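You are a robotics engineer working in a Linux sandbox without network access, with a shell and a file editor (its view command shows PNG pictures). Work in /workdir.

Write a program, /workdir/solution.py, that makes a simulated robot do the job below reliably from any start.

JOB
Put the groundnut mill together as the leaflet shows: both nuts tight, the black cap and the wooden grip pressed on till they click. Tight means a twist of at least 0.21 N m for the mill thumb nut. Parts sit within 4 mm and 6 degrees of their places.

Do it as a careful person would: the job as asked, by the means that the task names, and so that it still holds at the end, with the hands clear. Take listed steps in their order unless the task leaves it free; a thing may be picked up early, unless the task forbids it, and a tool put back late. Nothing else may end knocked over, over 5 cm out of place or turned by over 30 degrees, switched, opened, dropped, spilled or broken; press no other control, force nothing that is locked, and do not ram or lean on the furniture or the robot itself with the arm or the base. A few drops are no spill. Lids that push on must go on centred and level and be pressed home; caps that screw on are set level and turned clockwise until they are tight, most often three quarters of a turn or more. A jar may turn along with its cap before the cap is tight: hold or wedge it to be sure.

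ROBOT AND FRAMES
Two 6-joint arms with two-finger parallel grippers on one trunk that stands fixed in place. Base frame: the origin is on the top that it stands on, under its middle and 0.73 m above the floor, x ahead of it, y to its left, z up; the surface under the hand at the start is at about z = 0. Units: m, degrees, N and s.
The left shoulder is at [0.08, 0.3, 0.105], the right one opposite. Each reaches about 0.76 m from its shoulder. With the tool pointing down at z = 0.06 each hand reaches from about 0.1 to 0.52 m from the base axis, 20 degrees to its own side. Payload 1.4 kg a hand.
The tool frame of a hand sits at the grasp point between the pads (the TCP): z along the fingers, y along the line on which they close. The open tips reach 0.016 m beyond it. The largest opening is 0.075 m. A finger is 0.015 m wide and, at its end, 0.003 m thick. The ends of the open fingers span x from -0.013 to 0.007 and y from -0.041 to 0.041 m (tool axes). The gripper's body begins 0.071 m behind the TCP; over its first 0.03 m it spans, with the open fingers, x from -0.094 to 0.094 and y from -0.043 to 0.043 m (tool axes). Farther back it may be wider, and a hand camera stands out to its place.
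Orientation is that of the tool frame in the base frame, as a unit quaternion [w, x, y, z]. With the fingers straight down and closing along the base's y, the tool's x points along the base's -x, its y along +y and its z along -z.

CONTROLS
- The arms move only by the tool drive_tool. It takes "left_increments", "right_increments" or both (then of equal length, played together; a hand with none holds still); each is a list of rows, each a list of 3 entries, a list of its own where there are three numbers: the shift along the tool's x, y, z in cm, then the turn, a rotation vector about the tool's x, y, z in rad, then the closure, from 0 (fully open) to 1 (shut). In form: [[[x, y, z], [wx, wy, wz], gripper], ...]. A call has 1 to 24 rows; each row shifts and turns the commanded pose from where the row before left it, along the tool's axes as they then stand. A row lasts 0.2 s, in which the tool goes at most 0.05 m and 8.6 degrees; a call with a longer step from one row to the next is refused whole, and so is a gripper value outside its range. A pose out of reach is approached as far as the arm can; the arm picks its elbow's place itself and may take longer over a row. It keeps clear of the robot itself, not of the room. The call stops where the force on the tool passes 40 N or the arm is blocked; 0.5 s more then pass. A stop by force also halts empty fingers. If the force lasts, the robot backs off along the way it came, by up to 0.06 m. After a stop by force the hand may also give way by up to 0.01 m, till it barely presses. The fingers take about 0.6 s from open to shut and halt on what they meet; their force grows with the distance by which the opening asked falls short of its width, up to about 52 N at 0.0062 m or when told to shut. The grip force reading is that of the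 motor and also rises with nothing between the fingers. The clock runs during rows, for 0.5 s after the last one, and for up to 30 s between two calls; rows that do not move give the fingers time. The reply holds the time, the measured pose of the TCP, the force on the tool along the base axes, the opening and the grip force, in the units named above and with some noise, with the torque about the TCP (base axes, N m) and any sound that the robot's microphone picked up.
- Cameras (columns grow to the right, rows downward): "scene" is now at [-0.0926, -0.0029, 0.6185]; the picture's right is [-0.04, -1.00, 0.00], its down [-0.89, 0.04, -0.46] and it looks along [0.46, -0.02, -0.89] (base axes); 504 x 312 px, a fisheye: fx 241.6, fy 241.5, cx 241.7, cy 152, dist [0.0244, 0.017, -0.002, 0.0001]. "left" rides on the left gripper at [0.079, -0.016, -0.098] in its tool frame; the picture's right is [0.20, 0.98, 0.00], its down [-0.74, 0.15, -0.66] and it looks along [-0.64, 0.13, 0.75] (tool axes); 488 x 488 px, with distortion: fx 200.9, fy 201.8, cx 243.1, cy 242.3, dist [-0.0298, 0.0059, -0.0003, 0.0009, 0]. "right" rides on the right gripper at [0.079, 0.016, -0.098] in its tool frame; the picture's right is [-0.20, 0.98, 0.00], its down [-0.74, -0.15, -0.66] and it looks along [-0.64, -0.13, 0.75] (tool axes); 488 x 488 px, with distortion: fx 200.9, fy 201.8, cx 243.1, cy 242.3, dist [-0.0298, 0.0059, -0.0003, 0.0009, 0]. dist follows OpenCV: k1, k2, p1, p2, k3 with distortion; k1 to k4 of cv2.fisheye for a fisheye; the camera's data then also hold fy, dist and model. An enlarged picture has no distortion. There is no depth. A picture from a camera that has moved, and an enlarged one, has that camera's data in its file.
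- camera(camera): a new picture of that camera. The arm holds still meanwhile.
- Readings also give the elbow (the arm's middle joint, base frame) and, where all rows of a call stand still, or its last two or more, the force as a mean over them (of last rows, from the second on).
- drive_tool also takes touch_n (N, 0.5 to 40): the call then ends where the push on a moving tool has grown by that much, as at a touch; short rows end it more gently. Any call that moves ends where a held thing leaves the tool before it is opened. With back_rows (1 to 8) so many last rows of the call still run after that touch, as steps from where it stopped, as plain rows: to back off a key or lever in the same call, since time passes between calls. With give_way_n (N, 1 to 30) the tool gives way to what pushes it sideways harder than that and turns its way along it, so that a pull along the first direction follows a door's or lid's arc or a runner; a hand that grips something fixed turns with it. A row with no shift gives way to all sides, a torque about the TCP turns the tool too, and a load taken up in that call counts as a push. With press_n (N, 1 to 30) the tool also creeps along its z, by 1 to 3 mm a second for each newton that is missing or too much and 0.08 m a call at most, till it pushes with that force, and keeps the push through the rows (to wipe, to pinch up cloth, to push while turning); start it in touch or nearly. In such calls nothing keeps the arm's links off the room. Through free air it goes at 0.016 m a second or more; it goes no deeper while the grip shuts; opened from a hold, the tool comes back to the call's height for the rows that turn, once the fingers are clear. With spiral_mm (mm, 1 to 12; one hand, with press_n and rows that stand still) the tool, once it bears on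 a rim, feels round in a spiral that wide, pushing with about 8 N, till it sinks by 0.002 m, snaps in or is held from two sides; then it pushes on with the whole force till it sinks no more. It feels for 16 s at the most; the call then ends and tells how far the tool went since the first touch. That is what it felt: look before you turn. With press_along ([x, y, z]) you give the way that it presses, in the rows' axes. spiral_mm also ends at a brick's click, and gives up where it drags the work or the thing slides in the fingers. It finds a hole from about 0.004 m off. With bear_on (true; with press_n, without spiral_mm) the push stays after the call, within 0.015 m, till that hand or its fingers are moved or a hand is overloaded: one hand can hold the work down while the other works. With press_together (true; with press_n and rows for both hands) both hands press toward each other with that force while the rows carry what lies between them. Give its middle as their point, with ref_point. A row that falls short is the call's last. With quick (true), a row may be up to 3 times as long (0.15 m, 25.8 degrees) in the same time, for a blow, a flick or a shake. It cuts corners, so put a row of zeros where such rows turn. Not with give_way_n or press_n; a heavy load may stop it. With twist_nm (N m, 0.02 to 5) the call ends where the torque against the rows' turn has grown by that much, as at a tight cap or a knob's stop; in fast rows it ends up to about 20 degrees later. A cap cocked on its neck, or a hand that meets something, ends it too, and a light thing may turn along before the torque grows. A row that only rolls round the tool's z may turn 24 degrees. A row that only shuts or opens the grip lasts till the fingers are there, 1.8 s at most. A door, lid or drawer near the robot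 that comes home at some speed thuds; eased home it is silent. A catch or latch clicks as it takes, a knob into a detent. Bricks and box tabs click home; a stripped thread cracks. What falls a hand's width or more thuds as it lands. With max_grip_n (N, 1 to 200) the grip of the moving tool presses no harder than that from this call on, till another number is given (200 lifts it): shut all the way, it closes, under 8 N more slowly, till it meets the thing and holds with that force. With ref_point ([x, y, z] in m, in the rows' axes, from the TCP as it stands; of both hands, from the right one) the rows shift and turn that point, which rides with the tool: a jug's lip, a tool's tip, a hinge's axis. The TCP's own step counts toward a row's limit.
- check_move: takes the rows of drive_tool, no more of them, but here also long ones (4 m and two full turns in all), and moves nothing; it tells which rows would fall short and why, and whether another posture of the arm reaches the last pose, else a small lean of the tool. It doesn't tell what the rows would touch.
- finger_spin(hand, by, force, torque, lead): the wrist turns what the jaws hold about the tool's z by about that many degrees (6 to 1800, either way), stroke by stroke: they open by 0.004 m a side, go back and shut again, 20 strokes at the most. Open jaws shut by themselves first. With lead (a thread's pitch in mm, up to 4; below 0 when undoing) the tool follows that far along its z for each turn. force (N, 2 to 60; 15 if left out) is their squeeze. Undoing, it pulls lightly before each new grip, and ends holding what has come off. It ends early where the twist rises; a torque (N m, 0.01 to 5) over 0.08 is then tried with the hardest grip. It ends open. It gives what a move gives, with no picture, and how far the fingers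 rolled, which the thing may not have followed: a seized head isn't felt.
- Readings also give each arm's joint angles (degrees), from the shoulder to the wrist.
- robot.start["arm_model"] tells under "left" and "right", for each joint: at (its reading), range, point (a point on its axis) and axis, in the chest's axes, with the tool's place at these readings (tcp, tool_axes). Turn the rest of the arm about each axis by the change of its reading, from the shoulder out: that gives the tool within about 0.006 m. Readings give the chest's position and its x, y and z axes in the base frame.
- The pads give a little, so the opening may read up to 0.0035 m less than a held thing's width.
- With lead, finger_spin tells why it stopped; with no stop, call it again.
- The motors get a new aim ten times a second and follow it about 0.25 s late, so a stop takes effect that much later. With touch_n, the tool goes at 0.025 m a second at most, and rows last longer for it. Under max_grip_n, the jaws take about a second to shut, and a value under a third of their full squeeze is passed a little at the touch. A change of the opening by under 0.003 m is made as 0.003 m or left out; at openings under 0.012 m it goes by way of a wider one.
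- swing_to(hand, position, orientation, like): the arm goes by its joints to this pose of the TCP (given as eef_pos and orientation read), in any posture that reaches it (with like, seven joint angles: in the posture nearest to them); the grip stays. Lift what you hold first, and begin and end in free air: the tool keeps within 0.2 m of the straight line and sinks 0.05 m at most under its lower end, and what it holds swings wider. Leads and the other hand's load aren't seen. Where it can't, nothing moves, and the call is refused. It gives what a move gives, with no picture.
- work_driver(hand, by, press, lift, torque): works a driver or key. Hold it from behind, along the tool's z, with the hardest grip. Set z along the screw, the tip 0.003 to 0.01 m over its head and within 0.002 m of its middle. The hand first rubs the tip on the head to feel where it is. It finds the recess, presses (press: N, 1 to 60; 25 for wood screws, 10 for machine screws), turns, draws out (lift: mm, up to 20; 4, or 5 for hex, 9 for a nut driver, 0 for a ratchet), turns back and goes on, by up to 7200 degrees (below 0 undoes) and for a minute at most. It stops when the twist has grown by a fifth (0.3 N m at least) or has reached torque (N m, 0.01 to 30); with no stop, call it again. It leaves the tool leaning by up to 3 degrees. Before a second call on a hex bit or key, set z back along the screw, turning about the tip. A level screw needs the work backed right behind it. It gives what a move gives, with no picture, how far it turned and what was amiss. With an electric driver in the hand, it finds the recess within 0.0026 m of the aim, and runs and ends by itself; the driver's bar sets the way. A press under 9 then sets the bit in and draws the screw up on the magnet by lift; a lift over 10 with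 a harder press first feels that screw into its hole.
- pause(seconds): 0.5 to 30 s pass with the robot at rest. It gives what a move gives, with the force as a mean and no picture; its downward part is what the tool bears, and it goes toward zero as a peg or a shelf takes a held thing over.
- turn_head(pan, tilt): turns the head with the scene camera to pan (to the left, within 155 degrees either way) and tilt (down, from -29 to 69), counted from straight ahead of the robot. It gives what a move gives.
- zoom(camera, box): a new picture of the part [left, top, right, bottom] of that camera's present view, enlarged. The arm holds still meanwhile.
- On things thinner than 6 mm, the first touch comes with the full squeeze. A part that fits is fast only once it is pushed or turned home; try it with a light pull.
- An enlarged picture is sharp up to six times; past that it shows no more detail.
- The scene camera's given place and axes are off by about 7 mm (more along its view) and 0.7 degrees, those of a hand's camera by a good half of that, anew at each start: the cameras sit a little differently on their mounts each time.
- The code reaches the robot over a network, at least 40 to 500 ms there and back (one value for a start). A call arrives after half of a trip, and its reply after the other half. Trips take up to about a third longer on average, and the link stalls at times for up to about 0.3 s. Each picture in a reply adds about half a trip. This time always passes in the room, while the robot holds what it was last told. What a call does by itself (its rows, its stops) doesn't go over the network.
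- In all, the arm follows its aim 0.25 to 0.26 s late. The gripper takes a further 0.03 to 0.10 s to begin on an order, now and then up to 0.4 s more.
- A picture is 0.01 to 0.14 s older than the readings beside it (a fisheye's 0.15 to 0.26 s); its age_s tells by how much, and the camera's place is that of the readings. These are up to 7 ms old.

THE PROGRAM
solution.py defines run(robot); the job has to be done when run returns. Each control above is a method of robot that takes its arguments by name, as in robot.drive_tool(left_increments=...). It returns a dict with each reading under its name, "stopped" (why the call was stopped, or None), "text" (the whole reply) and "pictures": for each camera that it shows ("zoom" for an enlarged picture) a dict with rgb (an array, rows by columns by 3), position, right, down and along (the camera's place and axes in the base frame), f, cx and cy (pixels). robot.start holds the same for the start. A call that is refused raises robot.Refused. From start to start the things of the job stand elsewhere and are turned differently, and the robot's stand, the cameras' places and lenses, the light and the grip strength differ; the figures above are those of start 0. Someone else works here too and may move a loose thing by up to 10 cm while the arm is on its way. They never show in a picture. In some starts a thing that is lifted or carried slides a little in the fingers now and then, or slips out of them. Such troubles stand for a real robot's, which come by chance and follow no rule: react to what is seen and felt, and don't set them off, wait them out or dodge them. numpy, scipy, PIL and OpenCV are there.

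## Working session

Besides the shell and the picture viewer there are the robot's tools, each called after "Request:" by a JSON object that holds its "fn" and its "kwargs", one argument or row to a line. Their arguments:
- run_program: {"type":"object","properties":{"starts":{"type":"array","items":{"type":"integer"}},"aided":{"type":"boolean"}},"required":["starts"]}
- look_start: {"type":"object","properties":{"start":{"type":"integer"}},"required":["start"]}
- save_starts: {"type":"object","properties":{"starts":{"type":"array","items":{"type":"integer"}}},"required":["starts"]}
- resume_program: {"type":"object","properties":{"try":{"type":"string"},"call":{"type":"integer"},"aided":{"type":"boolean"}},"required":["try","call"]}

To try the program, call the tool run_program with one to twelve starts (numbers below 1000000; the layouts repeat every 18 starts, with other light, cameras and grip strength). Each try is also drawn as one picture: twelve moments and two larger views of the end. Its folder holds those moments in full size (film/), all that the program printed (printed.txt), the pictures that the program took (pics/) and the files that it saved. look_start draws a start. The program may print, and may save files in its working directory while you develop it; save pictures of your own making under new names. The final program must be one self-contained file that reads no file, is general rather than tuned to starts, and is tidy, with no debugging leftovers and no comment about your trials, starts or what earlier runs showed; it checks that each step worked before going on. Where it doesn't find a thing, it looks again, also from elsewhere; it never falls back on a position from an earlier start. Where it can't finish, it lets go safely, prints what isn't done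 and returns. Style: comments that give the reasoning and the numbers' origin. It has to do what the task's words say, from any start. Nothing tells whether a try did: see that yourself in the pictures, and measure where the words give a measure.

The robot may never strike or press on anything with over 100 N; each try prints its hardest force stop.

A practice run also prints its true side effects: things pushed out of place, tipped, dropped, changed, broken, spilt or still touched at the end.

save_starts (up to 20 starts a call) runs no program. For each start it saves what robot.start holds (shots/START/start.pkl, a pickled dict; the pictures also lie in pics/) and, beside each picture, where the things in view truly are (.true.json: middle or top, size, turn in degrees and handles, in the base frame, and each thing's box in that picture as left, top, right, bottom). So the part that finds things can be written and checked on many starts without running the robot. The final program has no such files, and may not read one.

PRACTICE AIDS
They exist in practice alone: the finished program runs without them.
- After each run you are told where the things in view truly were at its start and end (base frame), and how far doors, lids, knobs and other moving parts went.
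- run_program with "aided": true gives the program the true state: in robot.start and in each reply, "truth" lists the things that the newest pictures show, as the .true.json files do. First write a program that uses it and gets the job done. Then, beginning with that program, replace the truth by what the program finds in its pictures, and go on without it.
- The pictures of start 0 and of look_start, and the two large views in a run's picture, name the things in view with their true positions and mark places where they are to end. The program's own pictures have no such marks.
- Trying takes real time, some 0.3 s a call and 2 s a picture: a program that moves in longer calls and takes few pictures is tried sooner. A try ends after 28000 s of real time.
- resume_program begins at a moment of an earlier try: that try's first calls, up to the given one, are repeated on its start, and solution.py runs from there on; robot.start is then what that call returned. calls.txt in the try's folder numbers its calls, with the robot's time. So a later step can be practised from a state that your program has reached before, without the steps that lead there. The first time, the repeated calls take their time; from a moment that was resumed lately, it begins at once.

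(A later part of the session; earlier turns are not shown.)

```bash
cd /workdir/dev; mkdir -p bak/v055; cp p?_*.py bak/v055/; cp bak/final_052.py ../solution.py; cat p1_geom.py p2_vision.py p3_models.py
```

```text
"""Puts the groundnut mill together in the leaflet's order.

The head's camera finds the stand and the parts by fitting their shapes to its
pictures. For each part the planner picks an arm and a grasp that serve both
where it lies and at its seat, if need be by way of a free spot on the table.
The arms' readings are off by more than the parts' play, so every approach is
steered by the hand's camera, and every step is checked by a picture, the
fingers' opening, the twist or a click before the next begins.
"""
import contextlib
import copy
import functools

import numpy as np
import cv2
from scipy.optimize import least_squares
from scipy.sparse.csgraph import dijkstra
from scipy.spatial import ConvexHull, cKDTree
from scipy.spatial.transform import Rotation

# ----------------------------------------------------------------------------
# Poses are 4 x 4 matrices. Lengths are metres; MM and DEG make numbers legible.
# ----------------------------------------------------------------------------
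MM, DEG = 1e-3, np.pi / 180
UP = np.array([0.0, 0.0, 1.0])


def unit(v):
    v = np.asarray(v, float)
    return v / np.maximum(np.linalg.norm(v, axis=-1, keepdims=True), 1e-12)


def length(v):
    return float(np.linalg.norm(v))


def wrap(angle, period=2 * np.pi):
    return (angle + period / 2) % period - period / 2


def turn(vector):
    return cv2.Rodrigues(np.asarray(vector, float))[0]


def turn_of(matrix):
    return Rotation.from_matrix(matrix[:3, :3]).as_rotvec()


def pose(place=(0, 0, 0), axes=None):
    T = np.eye(4)
    T[:3, 3] = place
    if axes is not None:
        T[:3, :3] = axes
    return T


def upright(place, yaw=0.0):
    return pose(place, turn(UP * yaw))


def inverse(T):
    return pose(-T[:3, :3].T @ T[:3, 3], T[:3, :3].T)


def carry(T, points):
    return np.asarray(points, float) @ T[:3, :3].T + T[:3, 3]


def shifted(T, by):
    return pose(T[:3, 3] + by, T[:3, :3])


def turned_about(T, vector, point):
    R = turn(vector)
    return pose(R @ (T[:3, 3] - point) + point, R @ T[:3, :3])


def yaw_of(T):
    return float(np.arctan2(T[1, 0], T[0, 0]))


def angle_between(a, b):
    return float(np.arctan2(length(np.cross(a, b)), np.dot(a, b)))


def swing(a, b):
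    """The shortest turn that takes direction a to direction b."""
    return unit(np.cross(a, b)) * angle_between(a, b)


def around(points, margin):
    """The points, each moved by a margin in all six directions."""
    return np.vstack([points + margin * way for way in np.vstack([np.eye(3), -np.eye(3)])])


def blend(A, B, share):
    return pose(A[:3, 3] + share * (B[:3, 3] - A[:3, 3]),
                A[:3, :3] @ turn(share * turn_of(inverse(A) @ B)))


# ----------------------------------------------------------------------------
# Solids. Each gives what a ray meets first, and points on its edges as seen
# from an eye, `spacing` radians apart.
# ----------------------------------------------------------------------------
def line_points(a, b, step):
    n = max(int(round(length(b - a) / step)), 1)
    share = (np.arange(n)[:, None] + 0.5) / n
    return a + share * (b - a), np.tile(unit(b - a), (n, 1))


class Lathe:
    """A turned solid. The profile lists (radius, height) in mm; a third entry
    of 0 marks a rounded corner, which shows no edge of its own."""

    def __init__(self, profile, at=(0, 0), colour=None, outline=True):
        self.r = np.array([p[0] for p in profile]) * MM
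        self.z = np.array([p[1] for p in profile]) * MM
        self.sharp = [len(p) < 3 or p[2] for p in profile]
        self.at = np.array([at[0], at[1], 0]) * MM
        self.colour, self.outline = colour, outline

    def hull(self):
        a = np.arange(12) * np.pi / 6
        return np.vstack([np.c_[r * np.cos(a), r * np.sin(a), 0 * a + z]
                          for r, z in zip(self.r, self.z)]) + self.at

    def skin(self, step):
        rings = []
        for r0, z0, r1, z1 in zip(self.r, self.z, self.r[1:], self.z[1:]):
            for share in np.linspace(0, 1, int(np.hypot(r1 - r0, z1 - z0) / step) + 2):
                r, z = r0 + share * (r1 - r0), z0 + share * (z1 - z0)
                a = np.linspace(0, 2 * np.pi, int(2 * np.pi * r / step) + 3)[1:]
                rings.append(np.c_[r * np.cos(a), r * np.sin(a), 0 * a + z])
        return np.vstack(rings) + self.at

    def edges(self, eye, spacing):
        found, step = [], spacing * length(self.at + self.z.mean() * UP - eye)
        for r, z, sharp in zip(self.r, self.z, self.sharp):
            if sharp and r > 0:
                n = max(int(2 * np.pi * r / step), 12)
                a = (np.arange(n) + 0.5) * 2 * np.pi / n
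                found.append((np.c_[r * np.cos(a), r * np.sin(a), 0 * a + z] + self.at,
                              np.c_[-np.sin(a), np.cos(a), 0 * a]))
        e = eye - self.at
        for r0, z0, r1, z1 in zip(self.r, self.z, self.r[1:], self.z[1:]):
            if z1 <= z0 or not self.outline:
                continue  # flats and bores have no outline
            # A cone's outline is where its tangent plane holds the eye.
            c = (r0 + (r1 - r0) * (e[2] - z0) / (z1 - z0)) / max(np.hypot(e[0], e[1]), 1e-9)
            if abs(c) < 1:
                for a in np.arctan2(e[1], e[0]) + np.array([-1, 1]) * np.arccos(c):
                    out = np.array([np.cos(a), np.sin(a), 0])
                    found.append(line_points(self.at + r0 * out + z0 * UP,
                                             self.at + r1 * out + z1 * UP, step))
        return found

    def hit(self, origin, rays):
        """Distance along each unit ray to the surface (inf for a miss)."""
        o = origin - self.at
        best = np.full(len(rays), np.inf)
        dz, flat = rays[:, 2], rays[:, 0] ** 2 + rays[:, 1] ** 2
        across, start = rays[:, :2] @ o[:2], o[0] ** 2 + o[1] ** 2
        with np.errstate(all="ignore"):
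            for r0, z0, r1, z1 in zip(self.r, self.z, self.r[1:], self.z[1:]):
                if z0 == z1:
                    t = (z0 - o[2]) / dz
                    rr = start + 2 * t * across + t * t * flat
                    ok = (t > 0) & (rr >= min(r0, r1) ** 2) & (rr <= max(r0, r1) ** 2)
                    best = np.where(ok & (t < best), t, best)
                    continue
                k = (r1 - r0) / (z1 - z0)
                m = r0 + k * (o[2] - z0)
                a, b = flat - (k * dz) ** 2, across - m * k * dz
                root = np.sqrt(b * b - a * (start - m * m))
                for t in ((-b - root) / a, (-b + root) / a):
                    z = o[2] + t * dz
                    ok = (t > 0) & (z >= min(z0, z1)) & (z <= max(z0, z1))
                    best = np.where(ok & (t < best), t, best)
        return best


class Block:
    """A convex solid between two polygons with corresponding corners (mm)."""

    def __init__(self, bottom, top, colour=None, posts=True):
        self.bottom, self.top = np.array(bottom, float) * MM, np.array(top, float) * MM
        self.colour, self.posts = colour, posts
        b, t, n = self.bottom, self.top, len(bottom)
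        faces = [b[:3], t[:3]] + [(b[i], b[(i + 1) % n], t[i]) for i in range(n)]
        normals = unit([np.cross(f[1] - f[0], f[2] - f[0]) for f in faces])
        inward = np.array([f[0] for f in faces]) - self.hull().mean(0)
        self.normals = normals * np.sign(np.sum(normals * inward, 1))[:, None]
        self.limits = (self.hull() @ self.normals.T).max(0)

    def hull(self):
        return np.vstack([self.bottom, self.top])

    def skin(self, step):
        middle = self.top.mean(0)
        rings = []
        for a, b in ((self.bottom, self.top), (self.top, 0 * self.top + middle)):
            count = int(np.linalg.norm(b - a, axis=1).max() / step) + 2
            rings += [a + share * (b - a) for share in np.linspace(0, 1, count)]
        return np.vstack([np.linspace(p, q, int(length(q - p) / step) + 2)
                          for ring in rings for p, q in zip(ring, np.roll(ring, 1, 0))])

    def edges(self, eye, spacing):
        b, t, n, step = self.bottom, self.top, len(self.top), spacing * length(self.hull().mean(0) - eye)
        lines = [(ring[i], ring[(i + 1) % n]) for ring in (b, t) for i in range(n)]
        if self.posts:
            lines += list(zip(b, t))
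        return [line_points(p, q, step) for p, q in lines]

    def hit(self, origin, rays):
        speed = rays @ self.normals.T
        with np.errstate(all="ignore"):
            t = (self.limits - self.normals @ origin) / speed
        enter = np.where(speed < 0, t, -np.inf).max(1)
        leave = np.where(speed > 0, t, np.inf).min(1)
        return np.where((enter < leave) & (enter > 0), enter, np.inf)


class Placed:
    """Solids at a pose within a larger model."""

    def __init__(self, solids, T):
        self.solids, self.T = solids, T

    def hull(self):
        return carry(self.T, hull_of(self.solids))

    def edges(self, eye, spacing):
        return [(carry(self.T, points), along @ self.T[:3, :3].T) for solid in self.solids
                for points, along in solid.edges(carry(inverse(self.T), eye), spacing)]

    def hit(self, origin, rays):
        return first_hit([(self.solids, self.T)], origin, rays)


def prism(outline, z0, z1, colour=None, **how):
    return Block([(x, y, z0) for x, y in outline], [(x, y, z1) for x, y in outline], colour, **how)


def box(x0, x1, y0, y1, z0, z1, colour=None, **how):
    return prism([(x0, y0), (x1, y0), (x1, y1), (x0, y1)], z0, z1, colour, **how)


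def rounded(half_x, half_y, radius):
    return [(sx * (half_x - radius) + radius * np.cos(a), sy * (half_y - radius) + radius * np.sin(a))
            for k, (sx, sy) in enumerate([(1, 1), (-1, 1), (-1, -1), (1, -1)])
            for a in (k + np.linspace(0, 1, 4)) * np.pi / 2]


def hexagon(flats):
    a = np.arange(6) * np.pi / 3
    return np.c_[np.cos(a), np.sin(a)] * flats / np.sqrt(3)


def first_hit(scene, eye, rays):
    """Distance along rays to a scene, which is a list of (solids, pose)."""
    best = np.full(len(rays), np.inf)
    for solids, T in scene:
        origin, local = carry(inverse(T), eye), rays @ T[:3, :3]
        for solid in solids:
            best = np.minimum(best, solid.hit(origin, local))
    return best


def hull_of(solids):
    return np.vstack([solid.hull() for solid in solids])


def skin_of(solids, step):
    """Points on the solids' surfaces, about one to a cube of side `step`."""
    points = np.vstack([solid.skin(step) for solid in solids])
    return points[np.unique(np.round(points / (0.7 * step)), axis=0, return_index=True)[1]]


# ----------------------------------------------------------------------------
# Pictures, and fitting a model's edges to them.
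# ----------------------------------------------------------------------------
class View:
    """A picture with its camera. eye is the camera's pose (right, down, along)."""

    def __init__(self, picture, eye=None):
        self.rgb = np.asarray(picture["rgb"])
        self.height, self.width = self.rgb.shape[:2]
        self.focal = np.array([picture["f"], picture.get("fy", picture["f"])], float)
        self.centre = np.array([picture["cx"], picture["cy"]], float)
        self.model, self.dist = picture.get("model"), picture.get("dist")
        axes = np.array([picture["right"], picture["down"], picture["along"]], float).T
        u, _, vt = np.linalg.svd(axes)
        self.eye = pose(picture["position"], u @ vt) if eye is None else eye
        # Logarithms make an edge as strong in shade as in bright light.
        self.log = cv2.GaussianBlur(np.log(self.rgb.astype(np.float32) + 12), (0, 0), 0.8)

    def project(self, points):
        c = carry(inverse(self.eye), np.atleast_2d(points))
        xy = c[..., :2] / np.maximum(c[..., 2:], 1e-3)
        rr = np.sum(xy * xy, -1, keepdims=True) if self.model else None
        if self.model == "fisheye":
            a = np.arctan(np.sqrt(rr))
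            xy = unit(xy) * a * (1 + sum(k * a ** (2 * i + 2) for i, k in enumerate(self.dist)))
        elif self.model:
            k1, k2, p1, p2 = self.dist[:4]
            x, y, rr = xy[:, :1], xy[:, 1:], np.minimum(rr, 4.0)
            xy = xy * (1 + k1 * rr + k2 * rr * rr) + np.hstack(
                [2 * p1 * x * y + p2 * (rr + 2 * x * x), p1 * (rr + 2 * y * y) + 2 * p2 * x * y])
        return xy * self.focal + self.centre

    def inside(self, pixels, margin=0):
        return np.all((pixels >= margin) & (pixels <= np.array([self.width, self.height]) - 1 - margin), -1)

    def box_around(self, points):
        """A square box for zoom that holds the points, as far as the picture goes."""
        pixels = np.clip(self.project(points), 0, [self.width, self.height])
        side = int(np.clip(np.ptp(pixels, axis=0).max(), 84, self.height))  # 84 px: six times enlarged
        corner = (pixels.min(0) + pixels.max(0) - side) / 2
        left, top = np.clip(corner, 0, [self.width - side, self.height - side]).astype(int).tolist()
        return [left, top, left + side, top + side]

    def pick(self, image, pixels, beyond):
        """The image's values at the nearest pixels; `beyond` outside of it."""
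        column = np.clip(pixels[..., 0] + 0.5, 0, self.width - 1).astype(int)
        row = np.clip(pixels[..., 1] + 0.5, 0, self.height - 1).astype(int)
        return np.where(self.inside(pixels), image[row, column], beyond)

    def sample(self, image, pixels):
        pixels = np.asarray(pixels, np.float32)
        return cv2.remap(image, pixels[..., 0], pixels[..., 1], cv2.INTER_LINEAR,
                         borderMode=cv2.BORDER_REPLICATE)


def visible_edges(view, solids, T, others, spacing=5.0):
    """Points on the edges that the view shows of a model at T, with their
    directions, about `spacing` pixels apart."""
    eye = view.eye[:3, 3]
    local_eye = carry(inverse(T), eye)
    found = [edge for solid in solids for edge in solid.edges(local_eye, spacing / view.focal[0])]
    points = carry(T, np.vstack([p for p, _ in found]))
    along = np.vstack([d for _, d in found]) @ T[:3, :3].T
    keep = view.inside(view.project(points), 3) & ((points - eye) @ view.eye[:3, 2] > 0.02)
    points, along = points[keep], along[keep]
    far = np.linalg.norm(points - eye, axis=1)
    keep = first_hit([(solids, T)] + list(others), eye, unit(points - eye)) > far - 0.7 * MM
    return points[keep], along[keep]


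def edge_normals(view, points, along):
    pixels = view.project(points)
    tangent = unit(view.project(points + 0.2 * MM * along) - pixels)
    return pixels, tangent, np.c_[-tangent[:, 1], tangent[:, 0]]


def edge_profiles(view, pixels, tangent, normal, reach):
    """How much like an edge (0 to 1) the picture is at each whole pixel up to
    `reach` along each normal, and that edge's offset to a fraction of a pixel."""
    offsets = np.arange(-reach - 2, reach + 3, dtype=float)
    line = pixels[:, None] + offsets[None, :, None] * normal[:, None]
    strips = [view.sample(view.log, line + s * tangent[:, None]) for s in (-1.5, 0, 1.5)]
    mean = sum(strips) / 3
    across = np.linalg.norm(mean[:, 2:] - mean[:, :-2], axis=2) / 2
    lengthwise = np.linalg.norm(strips[2] - strips[0], axis=2)[:, 2:-2] / 3
    left, mid, right = across[:, :-2], across[:, 1:-1], across[:, 2:]
    peak = (mid > left) & (mid >= right)
    fine = offsets[2:-2] + np.where(peak, (right - left) / (2 * (2 * mid - left - right) + 1e-9), 0)
    # Sensor grain gives slopes of about 0.015 a pixel; clear edges 0.05 and more.
    strength = mid ** 2 / (mid ** 2 + 0.04 ** 2 + (2 * lengthwise) ** 2)
    return np.where(peak, strength, 0), fine


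def fit(views, solids, T, others=(), spread=(5 * MM, 3 * DEG), prior=None, reach=4 * MM, pivot=None):
    """Moves the model from T until its edges lie on the pictures' edges.

    Each edge point is drawn to the picture's edges within a window that
    narrows from `reach` to about a pixel. `spread` is how far the model may
    plausibly be from `prior`: shift and turn, each one number or one for each
    axis of the frame, about `pivot` (else the model's middle). Returns the pose
    and its support: the share of the edges that the pictures bear out."""
    prior = T if prior is None else prior
    hull = hull_of(solids)
    middle = (hull.min(0) + hull.max(0)) / 2 if pivot is None else pivot
    stiffness = np.diag(1 / np.r_[np.ones(3) * spread[0], np.ones(3) * spread[1]] ** 2)
    for stage in range(7):
        gathered = []
        centre = carry(T, middle)
        for view in views:
            points, along = visible_edges(view, solids, T, others)
            if len(points) < 5:
                continue
            pixels, tangent, normal = edge_normals(view, points, along)
            scale = view.focal[0] / length(points.mean(0) - view.eye[:3, 3])
            window = max(reach * scale * 0.55 ** stage if stage < 5 else 0, 1.2)
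            strength, offset = edge_profiles(view, pixels, tangent, normal, int(min(2 * window + 2, 60)))
            slope = np.stack([np.sum((view.project(points + 1e-4 * e) - pixels) * normal, 1) / 1e-4
                              for e in np.eye(3)], 1)
            gathered.append((np.hstack([slope, np.cross(points - centre, slope)]), strength, offset, window))
        if not gathered:
            return T, 0.0
        away = np.r_[centre - carry(prior, middle), turn_of(T @ inverse(prior))]
        step = np.zeros(6)
        for _ in range(5):
            H, g, borne = stiffness.copy(), -stiffness @ (away + step), []
            for J, strength, offset, window in gathered:
                miss = offset - (J @ step)[:, None]
                pull = strength * np.exp(-0.5 * (miss / window) ** 2)
                total = pull.sum(1) + 0.15  # the 0.15 stands for "no edge here"
                # Neighbouring points err alike, so each counts as 2 px off at best.
                weight = pull.sum(1) / total / (4 + window ** 2)
                H += J.T @ (J * weight[:, None])
                g += J.T @ ((pull * miss).sum(1) / total / (4 + window ** 2))
                borne.append(pull.max(1))
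            step += np.linalg.solve(H, g)
        support = float(np.concatenate(borne).mean())
        T = shifted(turned_about(T, step[3:], centre), step[:3])
    return T, support


def edge_strengths(view, solids, T, others):
    """For each point on a model's visible edges, how well the picture shows an edge there (0 to 1)."""
    points, along = visible_edges(view, solids, T, others)
    if len(points) < 5:
        return np.zeros(1)
    return edge_profiles(view, *edge_normals(view, points, along), 2)[0].max(1)


def slide_to_edges(view, solids, T, others, reach):
    """Slides the model across the view, by up to `reach`, to where its edges
    match best. Returns the pose there and the match (0 to 1)."""
    points, along = visible_edges(view, solids, T, others, spacing=8)
    if len(points) < 8:
        return T, 0.0
    depth = (points.mean(0) - view.eye[:3, 3]) @ view.eye[:3, 2]
    pixels, _, normal = edge_normals(view, points, along)
    span = reach * view.focal[0] / depth
    stride = max(span / 24, 1.0)
    soft = cv2.GaussianBlur(view.log, (0, 0), 0.7 * stride)
    slopes = [cv2.Sobel(soft, -1, 1 - i, i) * (stride + 1) / 16 for i in (0, 1)]
    steps = np.arange(-span, span + stride / 2, stride)
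    shifts = np.stack(np.meshgrid(steps, steps), -1).reshape(-1, 2)
    at = pixels + shifts[:, None]
    gx, gy = (view.sample(slope, at) for slope in slopes)
    across = np.sum((gx * normal[:, :1] + gy * normal[:, 1:]) ** 2, 2)
    lengthwise = np.sum((gy * normal[:, :1] - gx * normal[:, 1:]) ** 2, 2)
    match = (across / (across + 0.04 ** 2 + 4 * lengthwise)).mean(1)
    best = int(np.argmax(match))
    return shifted(T, view.eye[:3, :2] @ (shifts[best] * depth / view.focal)), float(match[best])


def locate(view, solids, T, others, spread, reach, pivot=None, wide=False):
    """Fits a model that may be up to `reach` from T: across the view, and if the
    search is `wide`, along it too. Returns its pose and support."""
    hull = carry(T, hull_of(solids))
    line = hull.mean(0) - view.eye[:3, 3]
    # Depths are so close together that the model's outline moves by about 1.5 mm from one to the next.
    count = int(reach / length(line) * np.ptp(hull, axis=0).max() / (3 * MM)) + 1 if wide else 0
    slid = sorted((slide_to_edges(view, solids, shifted(T, unit(line) * reach * n / max(count, 1)), others, reach)
                   for n in range(-count, count + 1)), key=lambda start: -start[1])
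    return max((fit([view], solids, start, others, spread, T, 3 * MM, pivot)
                for start in [T] + [start for start, _ in slid[:3]]), key=lambda f: f[1])


# ----------------------------------------------------------------------------
# The mill's parts (mm), measured in enlarged pictures. Each stands on z = 0.
# ----------------------------------------------------------------------------
POST, PIN = 72, 94  # how far the posts and the crank's pin are from the spindle

STAND = [box(-99.5, 99.5, -64.8, 64.8, 3.5, 20.6, "wood"),
         prism(rounded(89.8, 51.3, 18.2), 20.6, 30, "red", posts=False),
         Lathe([(14.8, 30), (14.8, 60.5, 0), (13.8, 61.5), (6.9, 61.5), (5.3, 60.4), (5.3, 30, 0)], colour="red")]
for end in (-POST, POST):
    STAND += [Lathe([(9.3, 30), (7.7, 38, 0), (7.7, 120.2), (0, 120.2)], (end, 0), "red"),
              Lathe([(4.5, 120.2), (4.5, 152.5, 0), (3.95, 152.6, 0), (3.95, 177, 0), (3, 178), (0, 178)], (end, 0))]

HOLDER = [box(-40, 40, -35, 35, 0, 45, "wood")]

MODELS = {
    "bowl": [Lathe([(50.9, 0), (56.1, 33, 0), (56.4, 34), (52.8, 34), (48.3, 3.6), (18.5, 3.6), (18.5, 22.3),
                    (16.4, 22.3), (16.4, 0)], colour="light")],
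    "spindle": [Lathe([(3.5, 0, 0), (5, 1.5), (5, 160), (0, 160)]),
                Lathe([(3.5, 176, 0), (3.5, 184.3, 0), (2, 187), (0, 187)]), prism(hexagon(8.5), 160, 174.2),
                Block(np.c_[hexagon(8.5), [174.2] * 6], np.c_[hexagon(6.6), [176] * 6])],
    "lower burr": [Lathe([(27.9, 0), (27.9, 15), (5.5, 15), (5.5, 0)], colour="dark")],
    "upper burr": [Lathe([(5.5, 0), (27.9, 0), (27.9, 15), (13, 15), (13, 19), (11, 21), (5.5, 21), (5.5, 0, 0)],
                         colour="light")],
    "worm": [Lathe([(7.3, 0), (9.5, 0), (9.5, 34), (5.6, 34), (5.6, 1.7), (7.3, 0, 0)], colour="light"),
             Lathe([(9.5, 3, 0), (12.1, 5, 0), (12.1, 27, 0), (9.5, 30, 0)], colour="light", outline=False)],
    "hopper": [Lathe([(23.5, 0), (52.9, 34.1), (52.9, 46), (49.3, 46), (49.3, 34.2), (21, 0)], colour="red")],
    "bridge": [box(-62, -10, -7.1, 7.1, 0.6, 13.3, "light"), box(10, 62, -7.1, 7.1, 0.6, 13.3, "light")],
    "nut": [Lathe([(5.3, 0), (8.7, 0), (8.7, 6, 0), (14.7, 6), (14.7, 18.2, 0), (14, 19), (4, 19), (4, 1.3),
                   (5.3, 0, 0)], colour="gold")],
    "collar": [Lathe([(6.8, 0), (11, 0), (11, 30), (6.8, 30), (5.4, 28.6), (5.4, 1.4), (6.8, 0, 0)], colour="light")],
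    "crank": [Lathe([(12.3, 0), (12.3, 14.3), (4.6, 14.3), (4.6, 0, 0)], colour="red"),
              box(11, 83, -6.8, 6.8, 0.7, 10.6, "red"),
              Lathe([(0, 0), (12, 0), (12, 14.5), (0, 14.5)], (PIN, 0), "red"),
              Lathe([(4, 14.5), (4, 38.3, 0), (2.3, 41), (0, 41)], (PIN, 0))],
    "cap": [Lathe([(0, 0), (11, 0), (11, 16), (6.5, 19.7, 0), (0, 20)], colour="dark")],
    "grip": [Lathe([(0, 0), (11.2, 0, 0), (12, 1), (12, 28, 0), (14.4, 42, 0), (12.2, 54.3, 0), (8, 56, 0),
                    (0, 56)], colour="wood")],
}
for end in (-1, 1):
    MODELS["hopper"] += [Lathe([(5.2, 26), (11, 26), (11, 52), (5.2, 52), (5.2, 26.1, 0)], (end * POST, 0), "red"),
                         box(*sorted([end * 51, end * 62]), -5.4, 5.4, 35, 46, "red")]
for x, bore in ((-POST, 5.3), (0, 5.9), (POST, 5.3)):
    MODELS["bridge"].append(Lathe([(12, 0), (12, 14), (bore, 14), (bore, 0)], (x, 0), "light"))


def hand_solids(opening):
    """What of its own hand the hand camera sees, a little oversize (tool axes)."""
    solids = [box(-94, 13, -52, 52, -101, -62)]
    for s in (-1, 1):
        def section(x0, x1, thick, z):
            y = s * (opening / MM / 2 - 0.6)
            return [(x0, y, z), (x1, y, z), (x1, y + s * thick, z), (x0, y + s * min(thick, 9), z)]
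        knuckle = section(-18, 8.5, 7, -5)
        solids += [Block(section(-2, 8, 4, 17), knuckle), Block(knuckle, section(-62, 11, 28, -62))]
    return solids


class Kind:
    """A sort of part. period is the turn about its axis after which it looks the
    same (0 for a round part); shade is a grey's (cool, bright), see Colours."""

    def __init__(self, name, solids, colour, period=0.0, shade=None, bore=None):
        self.name, self.solids, self.colour = name, solids, colour
        self.period, self.shade = period, shade
        self.bore = bore and [Lathe([bore, (bore[0], bore[1] - 1, 0)])]
        hull = hull_of(solids)
        self.middle = (hull.min(0) + hull.max(0)) / 2
        self.size = float(np.max(hull.max(0) - self.middle))
        self.skin = skin_of(solids, 4 * MM)
        # Points of the main colour: a few well within the part, many on its skin, and its corners.
        painted = [s for s in solids if s.colour == colour] or solids
        skins = [(skin_of([s], self.size / 3), s.hull().mean(0)) for s in painted]
        self.core = np.vstack([skin + 3 * MM * unit(middle - skin) for skin, middle in skins])
        self.patch = skin_of(painted, self.size / 8)
        self.corners = hull_of(painted)[ConvexHull(hull_of(painted)).vertices]


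KINDS = {k.name: k for k in [
    Kind("plate", STAND[1:3], "red", np.pi), Kind("holder", HOLDER, "wood", np.pi),
    Kind("bowl", MODELS["bowl"], "light", shade=(0.11, 0.0)),
    Kind("spindle", MODELS["spindle"], "light"),
    Kind("lower burr", MODELS["lower burr"], "dark", shade=(0.2, -0.5), bore=(5.5, 15)),
    Kind("upper burr", MODELS["upper burr"], "light", shade=(0.19, 0.05), bore=(5.5, 21)),
    Kind("worm", MODELS["worm"], "light", shade=(0.17, -0.1)),
    Kind("hopper", MODELS["hopper"], "red", np.pi),
    Kind("bridge", MODELS["bridge"], "light", np.pi, shade=(0.19, 0.05)),
    Kind("nut", MODELS["nut"], "gold"),
    Kind("collar", MODELS["collar"], "light", shade=(0.09, 0.2)),
    Kind("crank", MODELS["crank"], "red", 2 * np.pi),
    Kind("cap", MODELS["cap"], "dark", shade=(0.19, -0.75)),
    Kind("grip", MODELS["grip"], "wood")]}
```

```bash
cd /workdir/dev; cat p4_kin.py p5_find.py p6_arm.py
```

```text
# ----------------------------------------------------------------------------
# The arm's geometry.
# ----------------------------------------------------------------------------
def spins(axis, angles):
    """Rotation matrices about one coordinate axis, for an array of angles."""
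    R = np.zeros(np.shape(angles) + (3, 3))
    i, j = (axis + 1) % 3, (axis + 2) % 3
    R[..., axis, axis] = 1
    R[..., i, i] = R[..., j, j] = np.cos(angles)
    R[..., j, i], R[..., i, j] = np.sin(angles), -np.sin(angles)
    return R


MOVING = [0, 1, 3, 4, 5, 6]  # of the seven joints in the readings, the third is fixed
LEVEL_HAND = np.array([[0, 0, 1], [0, 1, 0], [-1, 0, 0]], float)  # fingers along x, camera below


def hand_axes(heading, tilt, roll=0.0):
    """Tool axes with the fingers `tilt` from straight down, towards `heading`."""
    return turn(UP * heading) @ spins(1, np.pi / 2 - tilt) @ spins(0, roll) @ LEVEL_HAND


class Linkage:
    """Closed-form kinematics for arrays of poses. The six joints are: azimuth,
    upper arm's elevation, elbow bend, wrist bend, wrist yaw and roll."""

    def __init__(self, model, chest):
        point, axis = np.array(model["point"]) + chest, unit(model["axis"])
        self.base, shoulder, elbow, wrist = point[0], point[1], point[3], point[4]
        ends = np.linalg.lstsq(np.c_[axis[5], -axis[6]], point[6] - point[5], rcond=None)[0]
        cross = point[6] + ends[1] * axis[6]  # where the yaw and roll axes meet
        tool = pose(np.array(model["tcp"]) + chest, np.array(model["tool_axes"]).T)
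        self.shoulder = np.array([length((shoulder - self.base)[:2]), shoulder[2]])
        self.links = length(elbow - shoulder), length(wrist - elbow), length(cross - wrist)
        self.offset = -carry(inverse(tool), cross)
        now = self.joints(tool)
        room = (np.array(model["range"]) - np.array(model["at"])[:, None])[MOVING] * DEG
        # Each joint's sense follows from its axis; these are the axes of mine.
        side = np.array([-np.sin(now[0]), np.cos(now[0]), 0])
        mine = [UP, -side, side, side, np.cross(unit(cross - wrist), side), tool[:3, 2]]
        sense = np.sign(np.sum(axis[MOVING] * mine, 1))
        self.low, self.high = np.sort(now[:, None] + sense[:, None] * room, 1).T

    def joints(self, T):
        """Joint angles for tool poses; NaN where the arm is too short."""
        R = T[..., :3, :3]
        w = T[..., :3, 3] - R @ self.offset - [*self.base[:2], 0]
        azimuth = np.arctan2(w[..., 1], w[..., 0])
        local = spins(2, -azimuth) @ R @ LEVEL_HAND.T
        yaw = np.arcsin(np.clip(local[..., 1, 0], -1, 1))
        pitch = np.arctan2(local[..., 2, 0], local[..., 0, 0])
        roll = np.arctan2(-local[..., 1, 2], local[..., 1, 1])
        upper, fore, short = self.links
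        out = np.hypot(w[..., 0], w[..., 1]) - self.shoulder[0] - short * np.cos(pitch)
        up = w[..., 2] - self.shoulder[1] - short * np.sin(pitch)
        with np.errstate(invalid="ignore"):
            bend = np.arccos((out ** 2 + up ** 2 - upper ** 2 - fore ** 2) / (2 * upper * fore))
        lift = np.arctan2(up, out) + np.arctan2(fore * np.sin(bend), upper + fore * np.cos(bend))
        return np.stack([azimuth, lift, bend, wrap(lift - bend - pitch), yaw, roll], -1)

    def skeleton(self, q):
        """Shoulder, elbow, wrist and wrist cross for joint angles."""
        slopes = np.cumsum(q[..., 1:4] * [1, -1, -1], -1)
        steps = np.stack([np.cos(slopes), np.sin(slopes)], -1) * np.array(self.links)[:, None]
        plane = self.shoulder + np.cumsum(np.concatenate([0 * steps[..., :1, :], steps], -2), -2)
        return np.stack([self.base[0] + plane[..., 0] * np.cos(q[..., :1]),
                         self.base[1] + plane[..., 0] * np.sin(q[..., :1]), plane[..., 1]], -1)

    def tool(self, q):
        q = np.asarray(q, float)
        T = np.zeros(q.shape[:-1] + (4, 4))
        T[..., :3, :3] = (spins(2, q[..., 0]) @ spins(1, q[..., 2] + q[..., 3] - q[..., 1])
                          @ spins(2, q[..., 4]) @ spins(0, q[..., 5]) @ LEVEL_HAND)
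        T[..., :3, 3] = self.skeleton(q)[..., 3, :] + T[..., :3, :3] @ self.offset
        T[..., 3, 3] = 1
        return T

    def slack(self, q):
        """How far the joints are from their nearest stop (negative: out of reach).
        A nearly straight elbow counts as a stop, as the arm is unsteady there; so does the
        fold of elbow and wrist at which check_move has the hand meet the upper arm."""
        room = np.minimum(np.minimum(q - self.low, self.high - q).min(-1), 160 * DEG - q[..., 2] - 0.42 * q[..., 3])
        return np.nan_to_num(np.minimum(room, (q[..., 2] - 14 * DEG) / 2), nan=-1.0)


# ----------------------------------------------------------------------------
# Finding things on the table by colour, outline and edges.
# ----------------------------------------------------------------------------
def stitched(tiles, focal=850.0):
    """One picture from enlarged pictures that a camera took without moving."""
    ends = [(np.array([[0, 0], t["rgb"].shape[1::-1]]) - [t["cx"], t["cy"]]) / t["f"] for t in tiles]
    low, high = np.min(ends, (0, 1)), np.max(ends, (0, 1))
    size = tuple(int(n) for n in (high - low) * focal)
    total, weight = 0, 1e-6
    for tile in tiles:
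        k = focal / tile["f"]
        warp = np.c_[np.eye(2) * k, -low * focal - k * np.array([tile["cx"], tile["cy"]])]
        ramps = [np.minimum(np.arange(n) + 1, n - np.arange(n)) for n in tile["rgb"].shape[:2]]
        share = cv2.warpAffine(np.minimum.outer(*ramps).astype(np.float32) ** 2, warp, size)[..., None]
        total += share * cv2.warpAffine(tile["rgb"], warp, size, borderMode=cv2.BORDER_REPLICATE)
        weight += share
    return dict(tiles[0], rgb=(total / weight).astype(np.uint8), f=focal, cx=-low[0] * focal, cy=-low[1] * focal)


class Colours:
    """Sorts a view's pixels by their colour against the green table's, which
    cancels the camera's cast and the light. warm is log(red / green), cool is
    log(blue / green) and bright is log(green), each less the table's."""

    def __init__(self, view):
        log = cv2.GaussianBlur(view.log, (0, 0), 0.7)
        r, g, b = log.transpose(2, 0, 1)
        green = (g - r > 0.07) & (2 * g - r - b > 0.08) & (g > 3.6)
        r, g, b = (log - (np.median(log[green], 0) if green.any() else 0)).transpose(2, 0, 1)
        self.warm, self.cool, self.bright = r - g, b - g, g
        self.blank = view.rgb.max(2) == 0
        # Measured (warm, cool): table within 0.06 of nought, greys (0.17, 0.1 to 0.2),
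        # wood (0.42, -0.1 to -0.25), brass (0.38, -0.67), red paint (0.9, 0.1).
        red = self.warm > 0.6
        gold = ~red & (self.cool < -0.38) & (self.warm > 0.12)
        wood = ~red & ~gold & (self.warm > 0.29) & (self.cool < 0.03)
        # Black gloss mirrors the table's green, but darker than any shadow.
        self.table = ~gold & (0.7 * self.warm + 0.3 * self.cool < 0.085) & (self.bright > -0.8)
        grey = ~(red | gold | wood | self.table | self.blank)
        self.masks = {"red": red, "gold": gold, "wood": wood,
                      "light": grey & (self.bright > -0.65), "dark": grey & (self.bright < -0.15)}


def silhouette(view, scene, grown=0):
    """The pixels that the scene's solids cover, widened by `grown` pixels."""
    mask = np.zeros((view.height, view.width), np.uint8)
    for solids, T in scene:
        for solid in solids:
            points = carry(T, solid.hull())
            if np.max((points - view.eye[:3, 3]) @ view.eye[:3, 2]) > 0.01:
                cv2.fillConvexPoly(mask, cv2.convexHull(np.round(view.project(points)).astype(np.int32)), 1)
    return cv2.dilate(mask, np.ones((2 * grown + 1,) * 2, np.uint8)) > 0


def outline_match(view, image, kind, poses, fine=True):
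    """For each pose, the image's mean within the part's outline less that just
    outside it. For an image that is 1 on the part's colour, a true pose gives about 1."""
    def seen(points, poses):
        return view.project(points @ poses[:, :3, :3].transpose(0, 2, 1) + poses[:, None, :3, 3])

    scores = view.pick(image, seen(kind.patch if fine else kind.core, poses), 0.5).mean(1)
    likely = scores > (0 if fine else 0.55)
    angles = np.linspace(0, 2 * np.pi, 33 if fine else 13)[1:]
    ways = np.c_[np.cos(angles), np.sin(angles)]
    corners = seen(kind.corners, poses[likely])
    rim = np.take_along_axis(corners, np.argmax(corners @ ways.T, 1)[..., None], 1)
    rim = np.concatenate([rim, (rim + np.roll(rim, 1, 1)) / 2], 1)
    ways = np.vstack([ways, unit(ways + np.roll(ways, 1, 0))])
    scale = view.focal[0] / np.linalg.norm(poses[likely, :3, 3] - view.eye[:3, 3], axis=1)
    scores[likely] -= view.pick(image, rim + ways * scale[:, None, None] * (2 if fine else 5) * MM, 0.5).mean(1)
    return np.where(likely, scores, 0)


def grid(low, high, step):
    x, y = np.meshgrid(*[np.arange(a, b + step / 2, step) for a, b in zip(low[:2], high[:2])])
    return np.c_[x.ravel(), y.ravel(), 0 * x.ravel()]


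def search(view, colours, kind, rest, low, high, known, count=1):
    """Looks for a part that rests on the table in the pose `rest`, at any turn,
    with its middle between the corners low and high. `known` is the scene of
    things already placed. Returns (score, pose) for the likely spots, best first."""
    image = colours.masks[kind.colour].astype(np.float32)
    image[silhouette(view, known, 1) | colours.blank] = 0.5
    middle = carry(rest, kind.middle)
    period = kind.period if rest[2, 2] ** 2 > 0.9 else 2 * np.pi
    yaws = np.arange(0, period + 1e-6, min(7 * MM / kind.size, 15 * DEG))
    spots = grid(low, high, np.clip(kind.size / 10, 3 * MM, 7 * MM)) + middle[2] * UP
    # Only spots near a rim of the right colour can hold the part.
    span = int(kind.size * view.focal[0] / length(spots.mean(0) - view.eye[:3, 3])) | 1
    share = view.pick(cv2.blur((image > 0.7).astype(np.float32), (span, span)), view.project(spots), 0)
    spots = spots[(share > 0.04) & (view.pick(cv2.dilate(colours.table.astype(np.uint8), np.ones((3 * span,) * 2)),
                                             view.project(spots), 0) > 0)]
    if len(spots) == 0:
        return []
    poses = np.tile([upright((0, 0, 0), yaw) @ shifted(rest, -middle) for yaw in yaws], (len(spots), 1, 1, 1))
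    poses[..., :3, 3] += spots[:, None]
    scores = np.stack([outline_match(view, image, kind, poses[:, j], False) for j in range(len(yaws))], 1)
    found = []
    while len(found) < 14 and scores.max() > 0.25 and sum(f[0] > 1.35 for f in found) < count:
        i, j = np.unravel_index(np.argmax(scores), scores.shape)
        # Trying the other quarter turns too tells the ends and sides of a nearly even part apart.
        quarters = range(int(round((yaws[-1] - yaws[0]) / (np.pi / 2))) or 1)
        starts = [turned_about(poses[i, j], n * np.pi / 2 * UP, spots[i]) for n in quarters]
        found.append(max((judged(view, colours, image, kind, T, known) for T in starts), key=lambda f: f[0]))
        scores[np.linalg.norm(spots - spots[i], axis=1) < kind.size + 8 * MM] = 0
    return sorted(found, key=lambda f: -f[0])


def judged(view, colours, image, kind, T, known):
    """Fits the part's edges from T. The score adds outline and edges, each up to
    1, and takes off for a grey of the wrong shade."""
    for step in (3 * MM, 2 * MM, 1 * MM):
        turns = (0, -0.7, 0.7) if kind.period or abs(T[2, 2]) < 0.9 else (0,)
        near = np.array([shifted(turned_about(T, UP * n * step / kind.size, carry(T, kind.middle)), by)
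                         for by in grid([-step] * 2, [step] * 2, step) for n in turns])
        scores = outline_match(view, image, kind, near)
        T = near[np.argmax(scores)]
    if scores.max() < 0.3:
        return float(scores.max()), T
    spread = ([3 * MM, 3 * MM, 0.3 * MM], [0.2 * DEG, 0.2 * DEG, 5 * DEG])
    T, support = max((fit([view], kind.solids, T, known, spread, reach=reach * MM) for reach in (1.5, 4)),
                     key=lambda f: f[1])
    if kind.bore:
        # The bore is what tells a burr from the cooker's discs of the same size.
        support = (support + edge_strengths(view, kind.bore, T, known).mean()) / 2
    score = outline_match(view, image, kind, T[None])[0] + support
    if kind.shade is not None:
        pixels = view.project(carry(T, kind.patch))
        pixels = pixels[view.pick(image, pixels, 0) > 0.7]
        if len(pixels):
            cool, bright = (np.percentile(view.pick(i, pixels, 0), 60) for i in (colours.cool, colours.bright))
            score -= max(abs(cool - kind.shade[0]) - 0.03, 0) * 6 + max(abs(bright - kind.shade[1]) - 0.25, 0) * 2
    return float(score), T


# ----------------------------------------------------------------------------
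# Driving an arm accurately in spite of its soft, sticky joints.
# ----------------------------------------------------------------------------
WIDEST = 0.075


class Trouble(Exception):
    """A step did not work out; the message says what was seen or felt."""


class Mistaken(Exception):
    """A thing lies otherwise than was thought, which is no fault of the move."""


class Arm:
    """Poses given to and got from an Arm are true ones. Pictures supply what the motors'
    readings lack: the joints' `offsets`, and for the rest a turn (`bias`) and a shift (`drift`)."""

    # A joint follows only once its aim is this far beyond it (measured in small steps).
    PLAY = np.array([0.05, 0.1, 0.1, 0.75, 0.6, 0.7]) * DEG
    SAG = np.array([0.4, 1, 1, 2, 1.2, 1.2]) * DEG  # in free air no joint trails its aim by more
    STIFFNESS = np.array([200, 240, 190, 11, 11, 10])  # N m a radian, measured while pressing

    def __init__(self, robot, side, sounds):
        self.robot, self.side, self.sounds = robot, side, sounds
        self.linkage = Linkage(robot.start["arm_model"][side], np.array(robot.start["chest position"]))
        self.offsets, self.bias, self.drift, self.sightings = np.zeros(6), np.eye(4), np.zeros(3), []
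        self.read(robot.start)
        self.aim, self.gap = self.q.copy(), WIDEST
        self.lean = np.zeros(6)  # how much of its play each joint has taken up, -1 to 1
        self.lens = View(robot.start["pictures"][side])
        self.given_mount = inverse(self.linkage.tool(self.q)) @ self.lens.eye
        self.mount = self.given_mount
        self.at_mill = None  # the tool's true pose and the joints when the mill was last seen

    def read(self, reply):
        w, x, y, z = reply[self.side + "_orientation"]
        self.q = self.linkage.joints(pose(reply[self.side + "_eef_pos"], Rotation.from_quat([x, y, z, w]).as_matrix()))
        self.opening = reply[self.side + "_opening"]
        self.listen(reply)

    def listen(self, reply):
        heard = reply["text"].partition("heard:")[2].partition("\n")[0]
        self.sounds += heard.replace(",", " ").split()

    @property
    def tool(self):
        return self.tools(self.q)

    def tools(self, q):
        T = self.linkage.tool(q + self.offsets) @ self.bias
        T[..., :3, 3] += self.drift
        return T

    def joints(self, T):
        T = np.array(T)
        T[..., :3, 3] -= self.drift
        return self.linkage.joints(T @ inverse(self.bias)) - self.offsets

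    def is_at(self, T, q=None):
        """Takes note that the tool truly is at T, with the joints as they are or at q."""
        reading = self.linkage.tool((self.q if q is None else q) + self.offsets)
        self.bias, self.drift = pose(axes=reading[:3, :3].T @ T[:3, :3]), T[:3, 3] - reading[:3, 3]

    def learn(self, shift, angle):
        """Keeps the tool's present pose as a sighting, good to a shift and an angle."""
        self.sightings = [s for s in self.sightings if np.abs(s[0] - self.q).max() > 6 * DEG]
        self.sightings.append((self.q, self.tool, np.repeat([shift, angle], 3)))
        self.fit_offsets()

    def unlearn(self):
        """Goes back to the oldest sighting: the later ones may be of a stand that had been moved."""
        self.sightings, self.at_mill = self.sightings[:1], None
        if self.sightings:
            self.fit_offsets()

    def fit_offsets(self):
        """Fits the joints' offsets to the sightings. That carries what was seen over to other postures."""
        q, seen, errors = (np.array(column) for column in zip(*self.sightings))
        # Big joints are found up to a degree off, the wrist's up to 6; the arm's foot some millimetres.
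        likely = np.r_[np.array([0.7, 0.7, 0.7, 3, 3, 4]) * DEG, [6 * MM] * 3]

        def misses(x):
            tools = self.linkage.tool(q + x[:6])
            turns = Rotation.from_matrix(seen[:, :3, :3] @ tools[:, :3, :3].transpose(0, 2, 1)).as_rotvec()
            return np.r_[(np.c_[(seen - tools)[:, :3, 3] - x[6:], turns] / errors).ravel(), x / likely]
        self.offsets = least_squares(misses, np.r_[self.offsets, 0, 0, 0], x_scale=likely, loss="soft_l1").x[:6]
        self.is_at(seen[-1], q[-1])

    def hand(self):
        """The hand as an entry of a scene: it hides things from its camera."""
        return hand_solids(self.opening), self.tool

    def look(self, points):
        """An enlarged picture of the given points from the hand's camera."""
        self.lens.eye = self.tool @ self.mount
        reply = self.robot.zoom(camera=self.side, box=self.lens.box_around(points))
        view = View(reply["pictures"]["zoom"])
        self.listen(reply)
        # The wrist creeps on after a move; the picture tells where it has got to.
        self.q = self.linkage.joints(view.eye @ inverse(self.given_mount))
        view.eye = self.tool @ self.mount
        return view

    def find_mount(self):
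        """Places the camera on the hand by the two open fingertips, which must
        show dark against a plain ground. Their corners lie at `tips`."""
        tips = np.array([[6.5, side * (self.opening / MM / 2 + 1.3), 15.5] for side in (-1, 1)]) * MM
        view = self.look(carry(self.tool, np.vstack([tips + [0, side * 0.022, 0] for side in (-1, 1)])))
        view.eye = self.given_mount
        grey = view.rgb.mean(2)
        dark = np.argwhere(grey < 0.55 * np.median(grey))[:, ::-1]
        seen = []
        for pixel in view.project(tips):
            near = dark[np.linalg.norm(dark - pixel, axis=1) < 0.1 * view.focal[0]]
            if len(near) < 50:
                raise Trouble(f"the {self.side} fingertips do not show")
            seen.append(near[near[:, 1] < near[:, 1].min() + 4].mean(0))
        offset = least_squares(lambda by: (view.project(tips + by * MM) - seen).ravel(), np.zeros(3)).x
        self.mount = shifted(self.given_mount, -offset * MM)

    def send(self, aims, gap=None, **how):
        """Plays joint aims as rows of drive_tool. A change of the fingers' gap comes
        first, in a row of its own. Returns why it stopped, or None."""
        gap = self.gap if gap is None else float(np.clip(gap, 0, WIDEST))
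        rows, last = [], self.aim
        for aim in [self.aim] * (gap != self.gap) + list(aims):
            whole = inverse(self.linkage.tool(last)) @ self.linkage.tool(aim)
            # A row may go 50 mm and 8.6 degrees at most.
            count = int(max(length(whole[:3, 3]) / 0.044, length(turn_of(whole)) / (7.5 * DEG))) + 1
            between = np.linspace(last, aim, count + 1)
            for a, b in zip(between, between[1:]):
                step = inverse(self.linkage.tool(a)) @ self.linkage.tool(b)
                rows.append((b, [(step[:3, 3] * 100).tolist(), turn_of(step).tolist(), 1 - gap / WIDEST]))
            last = aim
        for first in range(0, len(rows), 24):
            some, sag = rows[first:first + 24], self.aim - self.q
            reply = self.robot.drive_tool(**{self.side + "_increments": [row for _, row in some]}, **how)
            self.read(reply)
            self.gap = gap
            for aim, _ in some:
                self.lean = np.clip(self.lean + (aim - self.aim) / self.PLAY / 2, -1, 1)
                self.aim = aim
            if reply["stopped"] or "commanded pose is now the measured" in reply["text"]:
                self.aim, self.lean = self.q.copy(), np.zeros(6)
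                return (reply["stopped"] or "it fell short").partition(";")[0]
            if "out of reach" in reply["text"]:
                self.aim = self.q + sag
                return "it was out of reach"
        return None

    @property
    def sag(self):
        """How far the joints' load holds them back from their aims."""
        return self.aim - self.q - self.lean * self.PLAY

    def follow(self, path, gap=None, sag=None, **how):
        """Takes the joints along a path, aiming ahead of each by its sag and its play."""
        sag = self.sag if sag is None else sag
        aims, lean = [], self.lean
        for before, q in zip([self.q, *path], path):
            # The play is crossed gradually, or the readings' scatter would make it hunt.
            lean = np.clip(lean + (q - before) / (0.3 * DEG), -1, 1)
            aims.append(q + sag + lean * self.PLAY)
        stopped = self.send(aims + aims[-1:], gap, **how)
        if not stopped:
            self.lean = lean
        return stopped

    def through(self, poses, **how):
        path = self.joints(poses)
        if np.min(self.linkage.slack(path)) < -1 * DEG:
            raise Trouble("a move would leave the arm's reach")
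        return self.follow(path, **how)

    def line(self, goal, speed=0.05, **how):
        """Moves the tool straight to a pose, at `speed` in m/s."""
        start = self.tool
        far = max(length(goal[:3, 3] - start[:3, 3]), 0.15 * length(turn_of(inverse(start) @ goal)))
        count = int(far / (0.2 * speed)) + 1
        return self.through([blend(start, goal, (n + 1) / count) for n in range(count)], **how)

    def withdraw(self, by):
        """Shifts the tool straight by a vector, as far as the arm reaches."""
        path = self.joints([shifted(self.tool, share * by) for share in np.linspace(0, 1, int(length(by) / 0.01) + 2)[1:]])
        path = path[:np.argmin(np.r_[self.linkage.slack(path), -1] > 0)]
        return self.follow(path) if len(path) else None

    def slopes(self, point):
        """How a point of the tool (tool axes) moves with each joint, 3 x 6."""
        return np.array([carry(T, point) - carry(self.tool, point) for T in self.tools(self.q + np.eye(6) * 1e-4)]).T / 1e-4

    def nudge(self, point, by, rows=1, force=0.0, **how):
        """Shifts a point of the tool by the three big joints alone. They have hardly any play, so
        this is the exact way to go a few millimetres. `force` (N) is added to the point's downward
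        push: each joint is aimed ahead by as much as its share will bend it, or the soft wrist
        would turn the push aside."""
        slopes = self.slopes(point)
        step = np.r_[np.linalg.solve(slopes[:, :3], by), 0, 0, 0] - force * slopes[2] / self.STIFFNESS
        aims = [np.clip(self.aim + step * min(n / rows, 1), self.linkage.low, self.linkage.high) for n in range(1, rows + 2)]
        return self.send(aims, **how)

    def settle(self, goal, point=(0, 0, 0), within=0.9 * MM):
        """Brings the tool to a pose, above all its `point` (tool axes)."""
        for attempt in range(4):
            if np.abs(self.aim - self.q)[3:5].max() > 4.5 * DEG:  # some 5 N bend the wrist so; more would shove the mill
                self.send([self.q + np.clip(self.aim - self.q, -self.SAG, self.SAG)])
                raise Trouble(f"the {self.side} hand has caught on something")
            miss = carry(goal, point) - carry(self.tool, point)
            if attempt < 2 and (length(turn_of(inverse(goal) @ self.tool)) > 0.9 * DEG or length(miss) > 5 * MM):
                stopped = self.line(goal)
            elif length(miss) > within:
                stopped = self.nudge(point, miss * (1 if length(miss) > 2 * MM else 0.7))
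            else:
                return
            if stopped:
                raise Trouble(f"the {self.side} hand was stopped: {stopped}")

    def set_gap(self, gap, **how):
        return self.send([], gap, **how)
```

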